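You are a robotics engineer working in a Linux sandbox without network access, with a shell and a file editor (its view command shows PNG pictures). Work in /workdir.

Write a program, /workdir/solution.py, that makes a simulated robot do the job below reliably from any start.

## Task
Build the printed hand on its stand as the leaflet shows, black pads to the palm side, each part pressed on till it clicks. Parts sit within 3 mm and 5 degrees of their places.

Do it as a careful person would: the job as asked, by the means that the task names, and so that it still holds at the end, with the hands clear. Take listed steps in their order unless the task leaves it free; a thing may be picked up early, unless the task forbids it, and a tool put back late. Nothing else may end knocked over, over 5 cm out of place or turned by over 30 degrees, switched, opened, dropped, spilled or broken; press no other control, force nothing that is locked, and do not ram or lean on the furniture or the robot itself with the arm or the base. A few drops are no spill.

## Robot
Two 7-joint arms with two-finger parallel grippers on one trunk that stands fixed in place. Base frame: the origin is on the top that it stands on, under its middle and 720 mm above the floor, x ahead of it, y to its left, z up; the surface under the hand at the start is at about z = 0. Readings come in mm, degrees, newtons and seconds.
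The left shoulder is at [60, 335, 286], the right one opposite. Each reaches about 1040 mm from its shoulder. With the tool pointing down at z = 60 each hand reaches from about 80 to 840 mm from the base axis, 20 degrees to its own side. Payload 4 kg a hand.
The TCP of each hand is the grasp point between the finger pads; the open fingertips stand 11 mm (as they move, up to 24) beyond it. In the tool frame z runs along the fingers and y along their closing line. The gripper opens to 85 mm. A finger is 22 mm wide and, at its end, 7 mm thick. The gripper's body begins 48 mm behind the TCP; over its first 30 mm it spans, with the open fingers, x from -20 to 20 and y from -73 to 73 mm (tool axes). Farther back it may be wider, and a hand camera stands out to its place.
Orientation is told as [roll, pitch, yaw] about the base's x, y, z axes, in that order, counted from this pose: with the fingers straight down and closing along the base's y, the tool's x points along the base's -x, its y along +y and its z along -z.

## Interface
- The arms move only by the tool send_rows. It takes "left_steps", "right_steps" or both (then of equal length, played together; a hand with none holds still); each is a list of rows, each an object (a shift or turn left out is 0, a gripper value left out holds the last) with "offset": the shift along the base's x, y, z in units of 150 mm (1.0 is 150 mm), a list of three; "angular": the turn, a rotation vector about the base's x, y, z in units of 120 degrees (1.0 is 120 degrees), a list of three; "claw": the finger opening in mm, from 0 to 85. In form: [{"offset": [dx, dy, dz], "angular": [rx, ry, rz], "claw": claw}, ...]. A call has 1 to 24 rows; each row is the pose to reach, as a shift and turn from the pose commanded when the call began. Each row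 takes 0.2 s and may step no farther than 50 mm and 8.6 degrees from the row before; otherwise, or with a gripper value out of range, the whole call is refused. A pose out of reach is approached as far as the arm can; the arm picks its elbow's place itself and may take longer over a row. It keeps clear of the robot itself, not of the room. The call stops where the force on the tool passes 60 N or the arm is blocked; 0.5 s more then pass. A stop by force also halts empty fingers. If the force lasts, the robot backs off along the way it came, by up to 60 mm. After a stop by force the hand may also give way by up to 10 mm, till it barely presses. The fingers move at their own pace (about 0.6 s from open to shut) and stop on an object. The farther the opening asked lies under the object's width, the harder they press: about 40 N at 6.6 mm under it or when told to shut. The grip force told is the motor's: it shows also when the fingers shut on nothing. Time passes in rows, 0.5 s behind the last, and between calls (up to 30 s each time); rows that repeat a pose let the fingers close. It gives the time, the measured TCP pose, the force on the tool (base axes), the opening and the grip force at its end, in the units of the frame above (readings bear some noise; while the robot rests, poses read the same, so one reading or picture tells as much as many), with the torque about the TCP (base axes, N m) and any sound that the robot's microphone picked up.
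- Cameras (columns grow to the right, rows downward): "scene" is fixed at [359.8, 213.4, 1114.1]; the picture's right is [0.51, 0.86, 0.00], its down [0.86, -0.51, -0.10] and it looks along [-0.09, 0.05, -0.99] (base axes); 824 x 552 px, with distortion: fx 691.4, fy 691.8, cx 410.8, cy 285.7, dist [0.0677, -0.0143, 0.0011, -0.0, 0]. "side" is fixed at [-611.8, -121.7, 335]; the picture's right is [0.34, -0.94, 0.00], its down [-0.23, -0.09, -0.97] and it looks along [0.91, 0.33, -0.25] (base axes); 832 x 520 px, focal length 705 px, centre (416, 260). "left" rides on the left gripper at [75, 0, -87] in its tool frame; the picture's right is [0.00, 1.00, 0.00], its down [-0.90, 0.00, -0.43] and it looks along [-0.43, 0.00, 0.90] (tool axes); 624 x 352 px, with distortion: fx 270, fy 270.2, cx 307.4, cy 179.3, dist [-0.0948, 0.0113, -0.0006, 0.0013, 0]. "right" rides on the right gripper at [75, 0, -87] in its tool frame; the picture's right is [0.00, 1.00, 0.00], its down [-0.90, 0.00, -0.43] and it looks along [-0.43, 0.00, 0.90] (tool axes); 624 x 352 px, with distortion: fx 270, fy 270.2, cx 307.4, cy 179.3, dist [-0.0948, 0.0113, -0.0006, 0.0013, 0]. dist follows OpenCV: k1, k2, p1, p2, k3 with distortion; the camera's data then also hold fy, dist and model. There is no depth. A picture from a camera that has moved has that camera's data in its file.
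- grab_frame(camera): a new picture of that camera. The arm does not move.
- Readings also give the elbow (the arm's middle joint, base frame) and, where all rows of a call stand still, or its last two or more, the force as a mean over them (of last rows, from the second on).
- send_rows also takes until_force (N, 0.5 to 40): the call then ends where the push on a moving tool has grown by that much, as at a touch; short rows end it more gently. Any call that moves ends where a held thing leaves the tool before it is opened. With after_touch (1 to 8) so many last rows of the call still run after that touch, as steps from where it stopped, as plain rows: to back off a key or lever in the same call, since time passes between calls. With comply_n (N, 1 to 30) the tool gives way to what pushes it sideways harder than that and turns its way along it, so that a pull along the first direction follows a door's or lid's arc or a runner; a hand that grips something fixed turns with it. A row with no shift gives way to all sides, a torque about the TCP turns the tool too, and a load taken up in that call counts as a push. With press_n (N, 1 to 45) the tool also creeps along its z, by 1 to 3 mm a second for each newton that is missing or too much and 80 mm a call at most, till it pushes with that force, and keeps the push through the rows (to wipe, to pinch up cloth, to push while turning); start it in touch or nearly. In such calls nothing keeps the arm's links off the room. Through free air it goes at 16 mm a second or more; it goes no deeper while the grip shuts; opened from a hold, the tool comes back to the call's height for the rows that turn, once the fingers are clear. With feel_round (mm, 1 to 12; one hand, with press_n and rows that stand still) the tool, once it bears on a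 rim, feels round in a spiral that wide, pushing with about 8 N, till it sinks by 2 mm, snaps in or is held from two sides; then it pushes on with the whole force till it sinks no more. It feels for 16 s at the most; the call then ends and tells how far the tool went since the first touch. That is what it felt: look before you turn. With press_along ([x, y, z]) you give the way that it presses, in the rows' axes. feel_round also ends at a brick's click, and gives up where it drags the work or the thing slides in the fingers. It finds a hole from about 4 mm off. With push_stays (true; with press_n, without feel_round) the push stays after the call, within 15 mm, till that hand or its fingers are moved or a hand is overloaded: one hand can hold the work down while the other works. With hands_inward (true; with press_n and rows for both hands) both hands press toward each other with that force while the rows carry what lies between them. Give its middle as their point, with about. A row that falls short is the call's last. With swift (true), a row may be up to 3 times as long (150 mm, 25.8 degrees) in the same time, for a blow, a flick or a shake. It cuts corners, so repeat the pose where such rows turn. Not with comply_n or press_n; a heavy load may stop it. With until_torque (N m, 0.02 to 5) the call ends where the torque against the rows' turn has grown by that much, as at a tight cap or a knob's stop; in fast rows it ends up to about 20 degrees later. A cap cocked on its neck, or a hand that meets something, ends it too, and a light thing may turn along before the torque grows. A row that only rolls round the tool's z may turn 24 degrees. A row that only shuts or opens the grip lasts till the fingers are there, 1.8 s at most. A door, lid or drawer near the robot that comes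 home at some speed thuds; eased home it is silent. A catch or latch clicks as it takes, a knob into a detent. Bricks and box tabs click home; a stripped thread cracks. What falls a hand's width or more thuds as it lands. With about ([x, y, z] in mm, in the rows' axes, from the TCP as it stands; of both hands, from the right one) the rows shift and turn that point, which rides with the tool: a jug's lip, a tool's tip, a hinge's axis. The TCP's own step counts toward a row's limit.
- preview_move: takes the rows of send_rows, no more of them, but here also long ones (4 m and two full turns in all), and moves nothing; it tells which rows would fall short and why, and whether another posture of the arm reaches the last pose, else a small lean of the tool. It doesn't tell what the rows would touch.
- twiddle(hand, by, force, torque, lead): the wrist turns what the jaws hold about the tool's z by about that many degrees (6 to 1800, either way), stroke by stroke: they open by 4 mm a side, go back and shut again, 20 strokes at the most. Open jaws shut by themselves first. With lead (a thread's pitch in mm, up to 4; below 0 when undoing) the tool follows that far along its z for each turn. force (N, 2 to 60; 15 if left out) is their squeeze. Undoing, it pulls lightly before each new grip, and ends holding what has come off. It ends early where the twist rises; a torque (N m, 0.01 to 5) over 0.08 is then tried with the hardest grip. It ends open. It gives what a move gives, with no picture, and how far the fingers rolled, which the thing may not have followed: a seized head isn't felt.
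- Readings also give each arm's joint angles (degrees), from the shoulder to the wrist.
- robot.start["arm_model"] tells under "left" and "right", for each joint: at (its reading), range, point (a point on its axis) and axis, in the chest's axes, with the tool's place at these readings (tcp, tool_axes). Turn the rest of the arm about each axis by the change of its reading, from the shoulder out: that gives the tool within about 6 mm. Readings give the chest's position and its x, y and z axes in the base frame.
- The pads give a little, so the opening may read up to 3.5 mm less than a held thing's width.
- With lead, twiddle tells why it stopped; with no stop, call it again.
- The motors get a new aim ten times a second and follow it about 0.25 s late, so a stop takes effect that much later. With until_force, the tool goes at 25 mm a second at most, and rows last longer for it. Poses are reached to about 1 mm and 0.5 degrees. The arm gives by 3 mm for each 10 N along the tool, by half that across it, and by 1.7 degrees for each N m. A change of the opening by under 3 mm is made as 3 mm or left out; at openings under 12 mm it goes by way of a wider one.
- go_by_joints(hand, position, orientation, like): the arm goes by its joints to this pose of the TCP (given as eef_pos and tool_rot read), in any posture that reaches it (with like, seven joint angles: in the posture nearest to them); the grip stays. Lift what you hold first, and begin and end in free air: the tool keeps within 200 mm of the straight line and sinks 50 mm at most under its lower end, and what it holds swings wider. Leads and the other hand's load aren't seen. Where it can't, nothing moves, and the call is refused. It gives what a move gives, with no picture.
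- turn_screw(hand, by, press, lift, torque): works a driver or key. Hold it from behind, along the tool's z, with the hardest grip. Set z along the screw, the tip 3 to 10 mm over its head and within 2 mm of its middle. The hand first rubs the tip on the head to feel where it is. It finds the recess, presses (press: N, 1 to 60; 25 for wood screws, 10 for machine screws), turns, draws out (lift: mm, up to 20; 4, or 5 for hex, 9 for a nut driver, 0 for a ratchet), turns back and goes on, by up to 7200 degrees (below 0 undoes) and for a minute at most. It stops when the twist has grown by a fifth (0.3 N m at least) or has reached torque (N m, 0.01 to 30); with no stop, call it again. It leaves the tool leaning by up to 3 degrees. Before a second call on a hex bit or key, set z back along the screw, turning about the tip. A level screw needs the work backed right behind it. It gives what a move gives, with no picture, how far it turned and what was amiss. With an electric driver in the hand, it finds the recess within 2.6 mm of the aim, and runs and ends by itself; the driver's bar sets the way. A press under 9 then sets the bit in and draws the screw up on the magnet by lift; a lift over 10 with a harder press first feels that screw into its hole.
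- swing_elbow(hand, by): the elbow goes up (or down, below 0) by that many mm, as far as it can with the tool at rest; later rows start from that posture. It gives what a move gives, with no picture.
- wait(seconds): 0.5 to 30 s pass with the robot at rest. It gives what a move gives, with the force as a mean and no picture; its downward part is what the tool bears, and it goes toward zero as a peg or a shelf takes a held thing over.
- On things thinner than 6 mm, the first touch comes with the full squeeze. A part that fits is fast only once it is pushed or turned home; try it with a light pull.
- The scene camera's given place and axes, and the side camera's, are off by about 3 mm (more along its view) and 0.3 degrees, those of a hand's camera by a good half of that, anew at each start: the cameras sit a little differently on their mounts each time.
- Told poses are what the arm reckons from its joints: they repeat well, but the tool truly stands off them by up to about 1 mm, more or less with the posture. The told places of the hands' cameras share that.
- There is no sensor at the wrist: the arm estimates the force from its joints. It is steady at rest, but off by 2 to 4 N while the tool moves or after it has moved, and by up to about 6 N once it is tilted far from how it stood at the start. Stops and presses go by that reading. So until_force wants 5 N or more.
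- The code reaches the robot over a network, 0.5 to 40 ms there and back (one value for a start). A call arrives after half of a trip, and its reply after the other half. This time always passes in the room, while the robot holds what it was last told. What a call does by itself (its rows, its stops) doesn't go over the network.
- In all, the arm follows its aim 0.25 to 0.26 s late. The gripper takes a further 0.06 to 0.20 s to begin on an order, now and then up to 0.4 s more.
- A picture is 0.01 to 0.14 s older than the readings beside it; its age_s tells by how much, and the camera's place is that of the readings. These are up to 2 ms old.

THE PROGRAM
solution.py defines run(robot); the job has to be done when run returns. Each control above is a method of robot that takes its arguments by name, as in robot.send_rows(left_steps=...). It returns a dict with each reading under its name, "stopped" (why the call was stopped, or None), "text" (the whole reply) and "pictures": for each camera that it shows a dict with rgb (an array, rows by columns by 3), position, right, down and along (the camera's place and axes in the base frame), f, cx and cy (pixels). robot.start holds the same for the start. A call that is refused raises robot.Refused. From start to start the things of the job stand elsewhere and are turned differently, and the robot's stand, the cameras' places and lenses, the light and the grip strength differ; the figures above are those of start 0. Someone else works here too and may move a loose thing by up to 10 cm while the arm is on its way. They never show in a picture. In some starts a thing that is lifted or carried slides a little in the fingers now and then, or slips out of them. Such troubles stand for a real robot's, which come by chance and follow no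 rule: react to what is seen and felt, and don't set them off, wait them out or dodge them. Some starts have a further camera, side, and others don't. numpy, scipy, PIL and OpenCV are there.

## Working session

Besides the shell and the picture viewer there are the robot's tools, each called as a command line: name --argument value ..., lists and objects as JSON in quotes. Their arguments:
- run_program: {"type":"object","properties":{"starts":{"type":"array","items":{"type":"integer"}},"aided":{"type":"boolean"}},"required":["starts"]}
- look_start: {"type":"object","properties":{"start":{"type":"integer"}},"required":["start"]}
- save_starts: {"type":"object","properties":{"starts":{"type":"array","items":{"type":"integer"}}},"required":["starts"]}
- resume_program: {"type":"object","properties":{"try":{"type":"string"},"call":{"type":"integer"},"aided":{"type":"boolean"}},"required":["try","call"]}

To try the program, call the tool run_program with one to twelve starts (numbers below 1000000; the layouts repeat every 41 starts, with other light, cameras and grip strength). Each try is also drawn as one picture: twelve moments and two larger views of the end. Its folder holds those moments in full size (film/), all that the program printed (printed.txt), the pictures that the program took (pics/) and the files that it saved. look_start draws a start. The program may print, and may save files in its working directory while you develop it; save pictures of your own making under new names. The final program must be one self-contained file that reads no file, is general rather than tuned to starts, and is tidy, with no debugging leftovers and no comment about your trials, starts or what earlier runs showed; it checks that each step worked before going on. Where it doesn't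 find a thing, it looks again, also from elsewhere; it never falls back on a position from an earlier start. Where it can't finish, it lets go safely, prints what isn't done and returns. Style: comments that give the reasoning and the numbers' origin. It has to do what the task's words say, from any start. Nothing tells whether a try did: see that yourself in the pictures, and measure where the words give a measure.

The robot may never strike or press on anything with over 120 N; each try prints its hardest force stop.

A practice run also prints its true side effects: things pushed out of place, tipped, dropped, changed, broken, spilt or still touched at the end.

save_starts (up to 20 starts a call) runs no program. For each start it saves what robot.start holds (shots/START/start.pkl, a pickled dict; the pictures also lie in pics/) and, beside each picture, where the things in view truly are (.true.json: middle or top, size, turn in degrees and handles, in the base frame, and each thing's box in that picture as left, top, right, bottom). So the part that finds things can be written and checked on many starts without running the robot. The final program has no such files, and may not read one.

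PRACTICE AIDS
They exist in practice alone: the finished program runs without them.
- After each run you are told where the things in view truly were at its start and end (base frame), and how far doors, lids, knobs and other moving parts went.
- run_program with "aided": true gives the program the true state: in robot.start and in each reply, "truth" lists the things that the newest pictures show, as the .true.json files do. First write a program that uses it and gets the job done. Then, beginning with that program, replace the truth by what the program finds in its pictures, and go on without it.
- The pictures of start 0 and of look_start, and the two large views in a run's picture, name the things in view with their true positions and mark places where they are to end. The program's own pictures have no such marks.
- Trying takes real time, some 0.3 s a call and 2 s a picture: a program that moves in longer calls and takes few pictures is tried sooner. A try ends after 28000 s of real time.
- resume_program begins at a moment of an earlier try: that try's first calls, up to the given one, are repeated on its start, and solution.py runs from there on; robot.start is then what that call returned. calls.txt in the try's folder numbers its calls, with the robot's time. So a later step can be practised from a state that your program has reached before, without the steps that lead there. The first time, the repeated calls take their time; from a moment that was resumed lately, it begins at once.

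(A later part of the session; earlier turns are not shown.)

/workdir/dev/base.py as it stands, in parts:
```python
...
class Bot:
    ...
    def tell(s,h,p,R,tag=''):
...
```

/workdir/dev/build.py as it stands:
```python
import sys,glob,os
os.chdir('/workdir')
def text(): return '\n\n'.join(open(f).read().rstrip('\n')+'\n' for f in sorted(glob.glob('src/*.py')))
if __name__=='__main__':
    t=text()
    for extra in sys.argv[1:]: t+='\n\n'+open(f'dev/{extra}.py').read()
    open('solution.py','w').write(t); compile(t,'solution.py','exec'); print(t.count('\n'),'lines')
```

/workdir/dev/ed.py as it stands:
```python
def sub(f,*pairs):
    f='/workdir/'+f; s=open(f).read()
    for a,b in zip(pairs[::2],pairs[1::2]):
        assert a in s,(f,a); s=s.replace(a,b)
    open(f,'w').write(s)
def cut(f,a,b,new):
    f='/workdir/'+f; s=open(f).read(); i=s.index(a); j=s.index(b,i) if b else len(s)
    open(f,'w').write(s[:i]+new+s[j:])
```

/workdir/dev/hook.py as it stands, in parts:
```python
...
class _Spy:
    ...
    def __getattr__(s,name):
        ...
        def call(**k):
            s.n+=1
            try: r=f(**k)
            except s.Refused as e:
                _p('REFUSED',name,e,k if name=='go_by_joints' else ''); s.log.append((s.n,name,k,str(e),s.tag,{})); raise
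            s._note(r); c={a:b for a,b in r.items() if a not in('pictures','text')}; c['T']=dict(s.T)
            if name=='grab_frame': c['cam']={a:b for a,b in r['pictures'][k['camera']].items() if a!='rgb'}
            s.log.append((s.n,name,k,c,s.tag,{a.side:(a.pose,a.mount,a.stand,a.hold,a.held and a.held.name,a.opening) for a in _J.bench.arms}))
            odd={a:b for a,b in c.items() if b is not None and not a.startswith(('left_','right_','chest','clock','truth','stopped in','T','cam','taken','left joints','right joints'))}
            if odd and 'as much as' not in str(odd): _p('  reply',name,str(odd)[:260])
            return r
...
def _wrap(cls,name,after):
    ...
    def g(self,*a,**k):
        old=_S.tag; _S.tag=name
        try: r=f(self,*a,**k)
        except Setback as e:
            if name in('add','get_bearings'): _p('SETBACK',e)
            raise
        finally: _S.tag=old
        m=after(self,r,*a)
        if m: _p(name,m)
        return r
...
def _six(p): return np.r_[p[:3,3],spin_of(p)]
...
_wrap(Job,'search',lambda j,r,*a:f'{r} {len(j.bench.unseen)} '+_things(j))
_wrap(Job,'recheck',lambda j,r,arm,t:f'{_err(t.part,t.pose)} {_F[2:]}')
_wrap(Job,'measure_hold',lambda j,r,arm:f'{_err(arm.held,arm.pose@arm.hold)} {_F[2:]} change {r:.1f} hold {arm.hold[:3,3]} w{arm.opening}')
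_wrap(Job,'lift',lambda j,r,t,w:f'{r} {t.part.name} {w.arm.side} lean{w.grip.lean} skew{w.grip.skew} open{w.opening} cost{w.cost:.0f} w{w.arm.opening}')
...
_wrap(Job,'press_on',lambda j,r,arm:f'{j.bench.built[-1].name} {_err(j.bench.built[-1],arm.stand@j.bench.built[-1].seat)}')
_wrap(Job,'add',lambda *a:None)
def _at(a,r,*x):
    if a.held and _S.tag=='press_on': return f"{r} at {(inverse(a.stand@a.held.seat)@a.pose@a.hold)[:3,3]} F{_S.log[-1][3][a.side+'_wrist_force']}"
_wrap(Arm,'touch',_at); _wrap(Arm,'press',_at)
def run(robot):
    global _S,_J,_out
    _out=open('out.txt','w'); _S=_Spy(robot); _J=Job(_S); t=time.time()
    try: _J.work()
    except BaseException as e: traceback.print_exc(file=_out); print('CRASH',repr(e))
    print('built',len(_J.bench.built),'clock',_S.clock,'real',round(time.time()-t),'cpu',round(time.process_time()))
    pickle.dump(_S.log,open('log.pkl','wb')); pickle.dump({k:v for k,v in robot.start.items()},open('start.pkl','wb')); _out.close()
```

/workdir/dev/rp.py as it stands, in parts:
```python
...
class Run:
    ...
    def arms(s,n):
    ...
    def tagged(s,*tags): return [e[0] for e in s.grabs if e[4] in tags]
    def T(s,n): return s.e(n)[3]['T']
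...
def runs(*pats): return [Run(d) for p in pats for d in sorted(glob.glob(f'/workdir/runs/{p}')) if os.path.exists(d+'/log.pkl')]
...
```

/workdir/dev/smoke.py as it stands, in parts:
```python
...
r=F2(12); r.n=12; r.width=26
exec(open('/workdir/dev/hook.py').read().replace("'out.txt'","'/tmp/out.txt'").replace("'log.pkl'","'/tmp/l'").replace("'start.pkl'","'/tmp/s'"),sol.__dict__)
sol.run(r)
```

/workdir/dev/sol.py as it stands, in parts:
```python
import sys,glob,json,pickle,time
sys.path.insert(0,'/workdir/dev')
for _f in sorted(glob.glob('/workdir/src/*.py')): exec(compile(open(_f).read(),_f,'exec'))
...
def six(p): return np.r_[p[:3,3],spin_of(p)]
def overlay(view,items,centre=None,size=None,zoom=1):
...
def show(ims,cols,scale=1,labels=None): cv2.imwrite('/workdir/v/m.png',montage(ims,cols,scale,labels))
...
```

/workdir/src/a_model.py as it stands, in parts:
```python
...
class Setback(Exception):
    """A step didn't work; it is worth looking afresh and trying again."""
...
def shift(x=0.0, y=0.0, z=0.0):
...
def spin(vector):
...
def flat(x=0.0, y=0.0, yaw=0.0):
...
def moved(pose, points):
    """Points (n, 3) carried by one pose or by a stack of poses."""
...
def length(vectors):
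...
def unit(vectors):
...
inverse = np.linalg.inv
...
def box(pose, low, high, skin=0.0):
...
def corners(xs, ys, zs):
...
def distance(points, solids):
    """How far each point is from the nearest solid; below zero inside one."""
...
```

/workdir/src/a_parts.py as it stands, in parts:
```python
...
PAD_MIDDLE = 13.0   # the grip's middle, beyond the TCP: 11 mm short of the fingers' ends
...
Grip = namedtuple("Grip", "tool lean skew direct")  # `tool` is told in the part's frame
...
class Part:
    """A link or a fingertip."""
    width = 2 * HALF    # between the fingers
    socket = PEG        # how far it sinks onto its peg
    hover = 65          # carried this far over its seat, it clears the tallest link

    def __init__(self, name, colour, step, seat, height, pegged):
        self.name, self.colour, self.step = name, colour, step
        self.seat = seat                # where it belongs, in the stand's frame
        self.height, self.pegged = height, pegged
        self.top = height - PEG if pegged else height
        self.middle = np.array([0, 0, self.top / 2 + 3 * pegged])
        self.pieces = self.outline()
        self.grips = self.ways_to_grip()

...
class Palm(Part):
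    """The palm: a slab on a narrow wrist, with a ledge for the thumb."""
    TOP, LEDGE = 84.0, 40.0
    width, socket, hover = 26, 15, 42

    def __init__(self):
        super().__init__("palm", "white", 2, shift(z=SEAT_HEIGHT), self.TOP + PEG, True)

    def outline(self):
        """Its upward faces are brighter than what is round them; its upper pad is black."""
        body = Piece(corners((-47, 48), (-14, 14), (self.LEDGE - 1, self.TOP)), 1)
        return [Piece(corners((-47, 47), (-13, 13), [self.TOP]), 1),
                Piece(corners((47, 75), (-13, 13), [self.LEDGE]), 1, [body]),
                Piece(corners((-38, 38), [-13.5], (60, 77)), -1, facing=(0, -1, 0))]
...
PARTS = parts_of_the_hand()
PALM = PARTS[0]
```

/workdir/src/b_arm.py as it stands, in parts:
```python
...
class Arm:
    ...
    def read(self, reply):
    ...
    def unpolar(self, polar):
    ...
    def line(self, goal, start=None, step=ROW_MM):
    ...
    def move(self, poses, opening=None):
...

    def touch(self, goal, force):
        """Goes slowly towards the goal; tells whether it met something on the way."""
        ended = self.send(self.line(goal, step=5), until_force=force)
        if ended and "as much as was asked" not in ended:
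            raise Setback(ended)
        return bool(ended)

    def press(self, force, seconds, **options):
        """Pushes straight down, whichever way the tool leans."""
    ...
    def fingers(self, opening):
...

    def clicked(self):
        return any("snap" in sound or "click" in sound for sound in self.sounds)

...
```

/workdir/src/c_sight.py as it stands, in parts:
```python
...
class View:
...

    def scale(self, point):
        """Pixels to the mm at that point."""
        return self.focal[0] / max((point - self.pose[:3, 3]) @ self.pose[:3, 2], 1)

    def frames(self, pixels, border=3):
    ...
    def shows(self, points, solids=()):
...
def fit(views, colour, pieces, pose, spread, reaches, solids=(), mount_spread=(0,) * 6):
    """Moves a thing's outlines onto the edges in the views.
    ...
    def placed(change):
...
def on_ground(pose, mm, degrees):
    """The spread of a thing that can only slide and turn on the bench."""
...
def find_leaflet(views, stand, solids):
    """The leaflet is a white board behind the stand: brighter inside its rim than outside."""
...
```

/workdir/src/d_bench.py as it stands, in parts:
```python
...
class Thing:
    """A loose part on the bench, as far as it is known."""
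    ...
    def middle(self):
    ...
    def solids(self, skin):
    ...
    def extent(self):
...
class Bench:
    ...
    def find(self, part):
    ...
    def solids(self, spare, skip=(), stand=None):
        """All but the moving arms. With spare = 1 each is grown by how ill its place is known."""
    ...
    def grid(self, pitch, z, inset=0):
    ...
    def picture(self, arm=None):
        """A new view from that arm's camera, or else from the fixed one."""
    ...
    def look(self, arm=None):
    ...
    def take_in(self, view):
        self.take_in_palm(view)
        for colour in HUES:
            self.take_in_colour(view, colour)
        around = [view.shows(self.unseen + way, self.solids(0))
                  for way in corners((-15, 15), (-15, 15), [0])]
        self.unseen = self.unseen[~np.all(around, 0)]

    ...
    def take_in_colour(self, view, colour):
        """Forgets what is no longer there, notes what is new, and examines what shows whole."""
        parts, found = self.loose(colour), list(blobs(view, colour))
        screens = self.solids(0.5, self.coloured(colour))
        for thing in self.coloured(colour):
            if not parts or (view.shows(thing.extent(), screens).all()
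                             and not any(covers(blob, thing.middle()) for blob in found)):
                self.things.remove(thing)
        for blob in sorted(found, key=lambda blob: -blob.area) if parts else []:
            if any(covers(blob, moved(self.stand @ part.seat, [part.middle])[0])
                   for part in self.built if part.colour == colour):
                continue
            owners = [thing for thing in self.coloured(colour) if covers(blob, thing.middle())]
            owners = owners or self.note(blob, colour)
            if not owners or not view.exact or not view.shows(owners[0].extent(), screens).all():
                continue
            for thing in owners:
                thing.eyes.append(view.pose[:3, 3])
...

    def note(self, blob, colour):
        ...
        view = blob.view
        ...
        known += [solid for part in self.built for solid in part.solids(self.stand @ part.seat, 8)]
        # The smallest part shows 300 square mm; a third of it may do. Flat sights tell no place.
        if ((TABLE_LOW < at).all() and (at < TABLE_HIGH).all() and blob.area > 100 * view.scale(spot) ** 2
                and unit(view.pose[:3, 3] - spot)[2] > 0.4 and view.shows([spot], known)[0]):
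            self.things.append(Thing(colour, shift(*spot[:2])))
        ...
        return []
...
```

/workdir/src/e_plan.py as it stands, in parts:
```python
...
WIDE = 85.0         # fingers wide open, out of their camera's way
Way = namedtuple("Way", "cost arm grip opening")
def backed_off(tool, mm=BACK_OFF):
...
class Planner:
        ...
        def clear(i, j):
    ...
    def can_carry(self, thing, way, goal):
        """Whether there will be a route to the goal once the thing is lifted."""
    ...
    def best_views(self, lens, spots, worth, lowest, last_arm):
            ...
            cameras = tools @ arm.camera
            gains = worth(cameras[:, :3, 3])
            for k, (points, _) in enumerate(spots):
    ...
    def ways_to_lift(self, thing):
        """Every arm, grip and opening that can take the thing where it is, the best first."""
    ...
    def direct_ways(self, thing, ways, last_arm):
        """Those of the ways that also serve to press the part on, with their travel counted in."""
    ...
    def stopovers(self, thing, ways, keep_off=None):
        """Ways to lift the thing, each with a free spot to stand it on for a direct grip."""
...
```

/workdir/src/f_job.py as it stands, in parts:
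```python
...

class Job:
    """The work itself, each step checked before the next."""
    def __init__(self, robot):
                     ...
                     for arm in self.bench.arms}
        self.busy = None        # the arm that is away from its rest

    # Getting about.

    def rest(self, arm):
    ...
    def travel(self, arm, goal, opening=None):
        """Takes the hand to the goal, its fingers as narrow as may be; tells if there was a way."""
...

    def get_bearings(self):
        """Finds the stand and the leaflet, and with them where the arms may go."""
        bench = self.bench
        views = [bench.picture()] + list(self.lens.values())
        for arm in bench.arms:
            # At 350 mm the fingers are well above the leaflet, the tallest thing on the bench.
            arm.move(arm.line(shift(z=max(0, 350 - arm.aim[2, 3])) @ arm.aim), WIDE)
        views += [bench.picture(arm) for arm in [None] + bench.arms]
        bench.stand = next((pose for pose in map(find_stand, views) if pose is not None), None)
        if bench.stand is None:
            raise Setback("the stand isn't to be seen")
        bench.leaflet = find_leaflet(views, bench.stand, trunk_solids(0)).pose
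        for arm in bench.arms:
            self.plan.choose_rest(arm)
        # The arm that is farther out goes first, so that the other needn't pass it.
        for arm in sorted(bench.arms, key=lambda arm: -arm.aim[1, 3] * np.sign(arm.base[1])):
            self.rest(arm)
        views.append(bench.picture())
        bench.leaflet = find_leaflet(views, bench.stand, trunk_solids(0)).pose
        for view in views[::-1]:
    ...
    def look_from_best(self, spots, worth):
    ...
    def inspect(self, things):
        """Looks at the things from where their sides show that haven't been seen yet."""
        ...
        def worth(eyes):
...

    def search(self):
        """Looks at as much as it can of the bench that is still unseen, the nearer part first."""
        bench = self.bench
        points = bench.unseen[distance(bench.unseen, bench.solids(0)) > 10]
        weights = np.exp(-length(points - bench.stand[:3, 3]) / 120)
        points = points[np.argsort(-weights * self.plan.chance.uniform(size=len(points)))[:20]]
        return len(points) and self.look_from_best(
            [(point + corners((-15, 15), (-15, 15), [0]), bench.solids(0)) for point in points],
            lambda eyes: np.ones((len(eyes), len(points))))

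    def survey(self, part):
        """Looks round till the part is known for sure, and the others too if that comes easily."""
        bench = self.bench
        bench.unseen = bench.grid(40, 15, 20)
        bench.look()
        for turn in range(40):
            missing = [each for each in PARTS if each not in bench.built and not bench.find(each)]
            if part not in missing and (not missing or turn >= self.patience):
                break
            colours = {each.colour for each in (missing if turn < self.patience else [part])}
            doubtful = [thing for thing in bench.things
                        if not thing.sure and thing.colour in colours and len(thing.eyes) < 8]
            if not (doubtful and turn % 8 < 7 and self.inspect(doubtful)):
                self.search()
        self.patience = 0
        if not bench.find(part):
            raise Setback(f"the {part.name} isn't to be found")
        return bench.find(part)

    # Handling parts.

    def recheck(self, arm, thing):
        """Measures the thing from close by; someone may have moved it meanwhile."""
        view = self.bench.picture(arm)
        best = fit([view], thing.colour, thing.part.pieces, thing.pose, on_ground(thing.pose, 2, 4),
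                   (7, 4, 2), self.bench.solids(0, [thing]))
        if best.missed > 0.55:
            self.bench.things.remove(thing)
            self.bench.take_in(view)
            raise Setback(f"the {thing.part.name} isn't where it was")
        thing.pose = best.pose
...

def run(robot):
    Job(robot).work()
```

View /workdir/v/m.png

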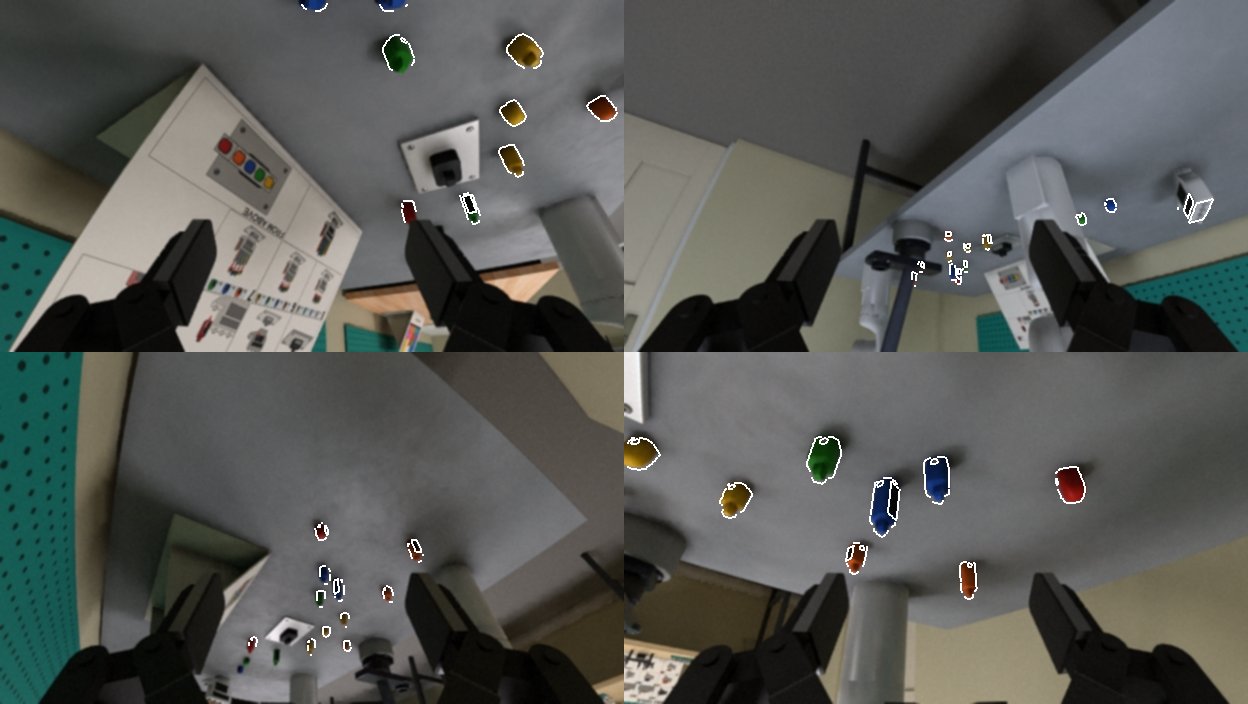

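```bash
cd /workdir && export OMP_NUM_THREADS=1 OPENBLAS_NUM_THREADS=1 && cat > /tmp/e.py <<'EOF'
import sys; sys.path.insert(0,'/workdir/dev')
from ed import *
sub('src/c_sight.py','''    def scale(self, point):
        """Pixels to the mm at that point."""
        return self.focal[0] / max((point - self.pose[:3, 3]) @ self.pose[:3, 2], 1)
''','''    def scale(self, points):
        """Pixels to the mm there."""
        return self.focal[0] / np.maximum((points - self.pose[:3, 3]) @ self.pose[:3, 2], 1)

    def resolves(self, points):
        """Whether a fingertip there would show large enough, and steeply enough to be placed."""
        steep = unit(self.pose[:3, 3] - points)[..., 2]
        return (steep > 0.4) & (steep * self.scale(points) > 0.3)
''')
sub('src/d_bench.py','self.unseen[~np.all(around, 0)]','self.unseen[~(np.all(around, 0) & view.resolves(self.unseen))]',
'''(view.shows(thing.extent(), screens).all()
                             and not''','''(view.shows(thing.extent(), screens).all() and view.resolves(thing.middle())
                             and not''','unit(view.pose[:3, 3] - spot)[2] > 0.4','view.resolves(spot)',' Flat sights tell no place.','',
'''            if not owners or not view.exact or not view.shows(owners[0].extent(), screens).all():''','''            if not (owners and view.exact and view.resolves(owners[0].middle())
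                    and view.shows(owners[0].extent(), screens).all()):''')
sub('src/b_arm.py','''    def touch(self, goal, force):''','''    def touch(self, goal, force, step=5):''','self.line(goal, step=5), until','self.line(goal, step=step), until',
'''    def clicked(self):''','''    def holding(self):
        """Fingers that are told to shut close up as soon as the part is gone."""
        return self.held is not None and self.opening > 5

    def clicked(self):''')
cut('src/f_job.py','    def get_bearings','        bench.leaflet = find_leaflet(views','''    def get_bearings(self):
        """Finds the stand and the leaflet, and with them where the arms may go."""
        bench = self.bench
        views = [bench.picture()] + [bench.picture(arm) for arm in bench.arms]
        # At 350 mm the fingers are well above the leaflet, the tallest thing on the bench. An
        # arm may hide the stand, so they draw in and then part till it shows.
        for change in ((0, 0), (0, -120), (20, 0)):
            for arm in bench.arms:
                polar = arm.polar(arm.aim[None])
                polar[0, :3] = np.maximum(polar[0, :3] + (change[0] * np.sign(arm.base[1]), change[1], 0),
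                                          (-180, 260, 350))
                arm.move(arm.line(arm.unpolar(polar)[0]), WIDE)
            views += [bench.picture(arm) for arm in [None] + bench.arms]
            bench.stand = next((pose for pose in map(find_stand, views[-6:]) if pose is not None), None)
            if bench.stand is not None:
                break
        else:
            raise Setback("the stand isn't to be seen")
''')
cut('src/f_job.py','    def search(self',None,'''    def search(self):
        """Looks at as much as it can of the bench that is still unseen, the nearer part first."""
        bench = self.bench
        points = bench.unseen[distance(bench.unseen, bench.solids(0)) > 10]
        far = sum(length(points - pose[:3, 3]) for pose in (bench.stand, (self.busy or bench.arms[0]).aim))
        points = points[np.argsort(far + self.plan.chance.uniform(0, 300, len(points)))]
        spots = [(point + corners((-15, 15), (-15, 15), [0]), bench.solids(0)) for point in points[:25]]
        if spots and not self.look_from_best(spots, lambda eyes: length(eyes[:, None] - points[:25]) < 450):
            bench.unseen = points[25:]

    def survey(self, part):
        """Looks round till the part is known for sure; at first, till all of them are."""
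        bench = self.bench
        for turn in range(48):
            if turn % 24 == 0:      # the second time round, only the hand cameras count
                bench.unseen = bench.grid(40, 15, 20)
            if turn == 0:
                bench.look()
            wanted = PARTS if self.looks < 24 and not bench.built else [part]
            colours = {each.colour for each in wanted if not bench.find(each)}
            if not colours:
                return bench.find(part)
            self.looks += 1
            doubtful = [thing for thing in bench.things
                        if not thing.sure and thing.colour in colours and len(thing.eyes) < 12]
            if not (doubtful and turn % 8 < 7 and self.inspect(doubtful)):
                self.search()
        bench.things = [thing for thing in bench.things if thing.colour != part.colour]
        raise Setback(f"the {part.name} isn't to be found")

    # Handling parts.

    def recheck(self, arm, thing):
        """Measures the thing from close by; someone may have moved it meanwhile."""
        view = self.bench.picture(arm)
        best = fit([view], thing.colour, thing.part.pieces, thing.pose, on_ground(thing.pose, 2, 4),
                   (7, 4, 2), self.bench.solids(0, [thing]))
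        if best.missed > 0.6:
            self.bench.things.remove(thing)
            self.bench.take_in(view)
            raise Setback(f"the {thing.part.name} isn't where it was")
        thing.pose = best.pose

    def lift(self, thing, way):
        """Takes the thing; tells False, with nothing touched, if no route leads to it."""
        arm, part = way.arm, thing.part
        if not self.travel(arm, backed_off(thing.pose @ way.grip.tool), way.opening):
            return False
        self.recheck(arm, thing)
        try:
            if arm.touch(thing.pose @ way.grip.tool, 10):
                self.bench.things.remove(thing)
                raise Setback(f"the fingers met something on their way to the {part.name}")
            self.recheck(arm, thing)
            if length((thing.pose @ way.grip.tool - arm.pose)[:3, 3]) > 1.2:
                arm.move(arm.line(thing.pose @ way.grip.tool, step=5))
            self.bench.things.remove(thing)
            arm.fingers(0)
            # The pads give by up to 3.5 mm; across its corners a link is 4 mm wider.
            if not part.width - 4 < arm.opening < part.width + (6 if way.grip.skew else 2):
                arm.fingers(way.opening)
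                raise Setback(f"the fingers didn't close squarely on the {part.name}")
            # The jaws centre and square the part; only its place along them stays as it was.
            arm.held, arm.hold = part, inverse(way.grip.tool)
            arm.hold[[0, 2], 3] = (inverse(arm.pose) @ thing.pose)[[0, 2], 3]
        finally:
            arm.move(arm.line(backed_off(arm.aim), step=14))
        return True

    def measure_hold(self, arm):
        """Finds out whether the part has slid in the fingers, and to where."""
        if not arm.holding():
            raise Setback(f"the {arm.held.name} has slipped out")
        pose = find_held(self.bench.picture(arm), arm.held, arm.pose, arm.hold)
        if pose is not None:
            arm.hold = inverse(arm.pose) @ pose

    def carry(self, arm, pose):
        """Brings the held part to the pose and measures it in the fingers there."""
        if not self.travel(arm, pose @ inverse(arm.hold)):
            raise Setback(f"no clear way for the {arm.held.name}")
        self.measure_hold(arm)

    def let_go(self, arm, opening):
        arm.fingers(opening)
        arm.held = None
        arm.move(arm.line(backed_off(arm.aim), step=14))

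    def set_down(self, arm, pose, opening):
        part = arm.held
        self.carry(arm, backed_off(pose @ inverse(arm.hold)) @ arm.hold)
        if not arm.touch(shift(z=8) @ pose @ inverse(arm.hold), 8):
            arm.touch(shift(z=-6) @ pose @ inverse(arm.hold), 6, step=2)
        self.bench.things.append(Thing(part.colour, pose, part))
        self.let_go(arm, opening)
        self.bench.look(arm)

    def press_on(self, arm):
        """Sets the held part on its peg and pushes till it clicks."""
        part = arm.held
        seat = arm.stand @ part.seat

        def tool(height):
            return shift(z=height) @ seat @ inverse(arm.hold)

        def height():
            return (arm.pose @ arm.hold - seat)[2, 3]

        self.carry(arm, shift(z=part.hover) @ seat)
        arm.move(arm.line(tool(part.hover - 3)))
        arm.sounds.clear()
        if not arm.touch(tool(part.socket + 6), 8):
            for _ in range(3):
                if length((arm.pose - tool(0))[:2, 3]) > 0.6:
                    arm.move([tool(part.socket + 6)])
            arm.touch(tool(-4), 6)
        # The peg's chamfer takes up 1.5 mm; farther off, the part comes to rest on its top.
        if part.socket / 2 < height() < part.socket + 5:
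            arm.press(20, 1, feel_round=5)
        for force in (28, 36):      # push fits take up to 24 N
            if not arm.clicked() and height() < part.socket - 3:
                arm.press(force, 2.4)
        # With no click heard, a light pull tells whether it is fast, and else frees it.
        if not arm.clicked() and not arm.touch(shift(z=8) @ arm.aim, 8, step=1):
            arm.move(arm.line(tool(part.hover), step=10))
            raise Setback(f"the {part.name} didn't click")
        self.bench.built.append(part)
        self.let_go(arm, part.width + 12)

    def move_aside(self, thing, ways, keep_off=None):
        """Stands the thing on a free spot; tells whether there was a way to do that."""
        for way, pose in self.plan.stopovers(thing, ways, keep_off):
            if self.plan.can_carry(thing, way, backed_off(pose @ way.grip.tool)) and self.lift(thing, way):
                self.set_down(way.arm, pose, way.opening)
                return True
        return False

    def add(self, part):
        """One go at the part: presses it on, or else moves it, or what hems it in, to that end."""
        thing = self.survey(part)
        ways = self.plan.ways_to_lift(thing)
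        for way in self.plan.direct_ways(thing, ways, self.busy)[:4]:
            goal = shift(z=part.hover) @ way.arm.stand @ part.seat @ way.grip.tool
            if self.plan.can_carry(thing, way, goal) and self.lift(thing, way):
                self.press_on(way.arm)
                return
        nearest = sorted(self.bench.things, key=lambda other: length(other.middle() - thing.middle()))
        for other in nearest[:4]:
            if other.sure and self.move_aside(other, self.plan.ways_to_lift(other),
                                              None if other is thing else thing.middle()):
                return
        self.bench.things.remove(thing)
        raise Setback(f"the {part.name} can't be gripped where it is")

    def empty_hands(self):
        """Stands what a hand still holds on the bench, where it can be looked at afresh."""
        for arm in self.bench.arms:
            if arm.held:
                arm.fingers(0)
            if not arm.holding():
                arm.held = None
                continue
            way = Way(0, arm, Grip(inverse(arm.hold), 0, 0, False), arm.held.width + 17)
            thing = Thing(arm.held.colour, arm.pose @ arm.hold, arm.held)
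            for _, pose in self.plan.stopovers(thing, [way]):
                if self.travel(arm, backed_off(pose @ way.grip.tool)):
                    self.set_down(arm, pose, way.opening)
                    break
            else:
                arm.touch(shift(z=-arm.aim[2, 3]) @ arm.aim, 6)
                self.let_go(arm, way.opening)

    def work(self):
        self.get_bearings()
        for part in PARTS:
            for _ in range(TRIES):
                try:
                    self.empty_hands()
                    self.add(part)
                except Setback as setback:
                    print(f"Setback: {setback}.")
                if part in self.bench.built:
                    break
            else:
                raise Setback(f"the {part.name} isn't on after {TRIES} tries")

    def withdraw(self):
        self.empty_hands()
        if self.busy:
            self.rest(self.busy)


def run(robot):
    job = Job(robot)
    for stage in (job.work, job.withdraw):
        try:
            stage()
        except (Setback, robot.Refused) as trouble:
            print(f"Stopped: {trouble}.")
    left = [part.name for part in PARTS if part not in job.bench.built]
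    print("Not pressed on: " + ", ".join(left) + "." if left else "The hand is built.")
''')
sub('src/f_job.py','''        self.busy = None        # the arm that is away from its rest
''','''        self.busy = None        # the arm that is away from its rest
        self.looks = 0
''','class Job:','TRIES = 8       # at one part; a stop on the bench takes one, and so does each setback\n\n\nclass Job:')
sub('src/e_plan.py','gains = worth(cameras[:, :3, 3])','gains = worth(cameras[:, :3, 3]).astype(float)')
s=open('/workdir/src/c_sight.py').read()+'''

def find_held(view, part, tool, hold):
    """Where a part in the fingers is now, or None if the picture doesn't tell.

    The jaws shade its sides, so only its ends count. One picture can't tell a slide along the
    line of sight; the part is taken to have gone the way its weight pulls.
    """
    view.blinds = [box(tool @ flat(yaw=yaw), (-12, part.width / 2 - 3.5, -30), (12, 30, 60))
                   for yaw in (0, 180) if part is not PALM]
    pinch = tool @ shift(z=PAD_MIDDLE)
    fits = []
    for turn, drop in itertools.product((0, 12, -12, 24, -24), (0, 4, 8, 12)):
        pose = shift(z=-drop) @ pinch @ spin([0, turn, 0]) @ inverse(pinch) @ tool @ hold
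        across = np.abs(hold[1, :3])
        spread = np.r_[(0.5 + 1.5 * np.abs(pose[2, :3])) * (1 - across), 1.5 * across]
        best = fit([view], part.colour, part.pieces, pose, spread, (7, 4, 3, 2))
        fits.append((best.missed + abs(turn) / 80 + drop / 150, best.pose))
        if best.missed < 0.25:
            break
    missed, pose = min(fits, key=lambda each: each[0])
    global _M; _M = missed, len(fits)
    return pose if missed < 0.6 else None
'''
open('/workdir/src/c_sight.py','w').write(s)
sub('dev/hook.py',"{_F[2:]}')","{_F[2]:.2f}')","{_F[2:]} change {r:.1f} hold {arm.hold[:3,3]} w{arm.opening}","{_M[0]:.2f}/{_M[1]} change {_six(inverse(_S.log[-1][5][arm.side][3])@arm.hold)[[0,2,4]]} w{arm.opening}",
"    try: _J.work()\n","    try:\n        Job=lambda r:_J; _run(_S)\n","global _S,_J,_out","global _S,_J,_out,Job","def run(robot):","_run=run\ndef run(robot):",
"if name in('add','get_bearings')","if name in('add','get_bearings','empty_hands')","_wrap(Job,'add',lambda *a:None)","_wrap(Job,'add',lambda *a:None); _wrap(Job,'empty_hands',lambda *a:None)",
'''return f"{r} at''','''return f"{str(r)[-5:] if len(str(r))<9 else 'FEEL'} at''',"if a.held and _S.tag=='press_on':","if a.held and _S.tag=='press_on' and r is not False:",
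"str(odd)[:260]","str(odd).replace('; the commanded pose is now the measured one','')[:230]")
EOF
python /tmp/e.py; cat > dev/held.py <<'EOF'
from rp import *
import sol
E=[]
for r in runs(*sys.argv[1:]):
    for n in r.tagged('measure_hold'):
        v=r.view(n); a=v.arm; p=a.held; P=find_held(v,p,a.pose,a.hold); B=a.pose@a.hold
        er=lambda P:(moved(P,[(14.3*(p is PALM),0,p.height/2)])[0]-r.T(n)[TN[p.name]]['centre'])@a.pose[:3,:3]
        E.append(np.r_[er(B),er(B if P is None else P),sol._M])
        if P is None or length(E[-1][3:6])>2.6 or length(E[-1][:3])>3: print(r.name,n,p.name,E[-1],r.T(n)[TN[p.name]]['tilt'],P is not None and six(inverse(B)@P)[4].round(1))
E=np.array(E); print(len(E),np.median(E,0),E.std(0))
EOF
python dev/held.py '014*'
```

```text
014_20 100 thumb tip [-1.22 -0.02 -0.21 -2.41 -0.01  2.41  0.39 20.  ] 1 -0.5
014_20 157 long yellow link [ 0.39  0.67 -0.3   0.6   0.67 -2.67  0.36 20.  ] 1 -3.4
014_20 346 short blue link [-0.24  0.42 -0.1   0.07  0.42 -2.68  0.35 20.  ] 1 -3.9
014_3 67 palm [-0.64  0.2  -0.05 -0.64  0.2  -0.05  0.64 20.  ] 0 False
014_3 203 long green link [-2.83 -0.44 -0.1  -2.3  -0.44  1.63  0.4  20.  ] 0 -0.8
014_3 277 short green link [ 0.26  0.38  0.2   0.26  0.38  0.2   0.64 20.  ] 1 False
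014_3 294 short blue link [-2.61  0.88  2.75 -3.2   0.88  2.39  0.38 20.  ] 0 0.4
44 [-0.76  0.1   0.1  -0.69  0.1   0.04  0.35 20.  ] [0.84 0.42 0.65 0.93 0.42 1.06 0.11 7.66]
```

```bash
cd /workdir && export OMP_NUM_THREADS=1 OPENBLAS_NUM_THREADS=1 && sed -i 's/1.5 \* across\]/0.5 * across]/; s/if best.missed < 0.25:/if best.missed < 0.35:/' src/c_sight.py && python dev/held.py '014*' && python dev/build.py hook && cat > /tmp/t.py <<'EOF'
import sys; sys.path.insert(0,'/workdir/dev')
from rp import *
ims=[]
for r in runs('014_start0','014_start3','014_start20'):
    v=r.view(r.tagged('measure_hold')[0]); v.blinds=[]; a=v.arm
    ims.append(overlay(v,[(PALM.pieces,a.pose@a.hold,(255,0,255))])[:,150:470])
show(ims,3)
EOF
python /tmp/t.py; python dev/smoke.py | tail -3
```

```text
014_0 145 long yellow link [-2.4  -0.55 -0.2  -2.75 -0.55  1.58  0.32  1.  ] 0 -0.4
014_20 100 thumb tip [-1.22 -0.02 -0.21 -2.1  -0.02  1.99  0.37 20.  ] 1 -0.2
014_20 157 long yellow link [ 0.39  0.67 -0.3  -0.24  0.67 -2.56  0.51 20.  ] 1 -0.2
014_3 67 palm [-0.64  0.2  -0.05 -0.64  0.2  -0.05  0.63 20.  ] 0 False
014_3 203 long green link [-2.83 -0.44 -0.1  -2.66 -0.44  2.25  0.43 20.  ] 0 -0.2
014_3 277 short green link [ 0.26  0.38  0.2   0.26  0.38  0.2   0.67 20.  ] 1 False
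014_3 294 short blue link [-2.61  0.88  2.75 -3.18  0.88  2.34  0.39 20.  ] 0 0.1
44 [-0.76  0.1   0.1  -1.03  0.1   0.45  0.36  2.  ] [0.84 0.42 0.65 0.85 0.42 0.96 0.13 9.31]
1748 lines
CRASH KeyError('left_wrist_force')
built 0 clock 0.0 real 29 cpu 30
```

View /workdir/v/m.png

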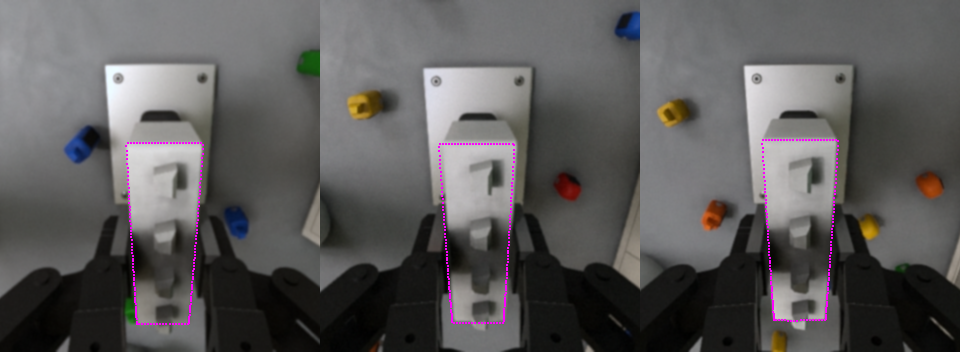

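```bash
cd /workdir && export OMP_NUM_THREADS=1 OPENBLAS_NUM_THREADS=1 && cat > /tmp/e.py <<'EOF'
import sys; sys.path.insert(0,'/workdir/dev')
from ed import *
cut('src/c_sight.py','        across = np.abs(hold','        fits.append','        best = fit([view], part.colour, part.pieces, pose, part.play, (7, 4, 3, 2))\n')
sub('src/a_parts.py','''    hover = 65          # carried this far over its seat, it clears the tallest link
''','''    hover = 65          # carried this far over its seat, it clears the tallest link
    play = (0.4, 0.3, 2, 0.3, 0.5, 0.5)     # in the jaws, along and about its own axes
''','''    width, socket, hover = 26, 15, 42
''','''    width, socket, hover = 26, 15, 42
    play = (1.5, 0.4, 2, 0.4, 2, 1)
''')
EOF
python /tmp/e.py; python dev/held.py '014*' | tail -1; python dev/build.py hook
```

```text
44 [-0.76  0.1   0.1  -0.94  0.12  0.42  0.33  1.  ] [0.84 0.42 0.65 0.84 0.41 0.97 0.12 8.76]
1748 lines
```

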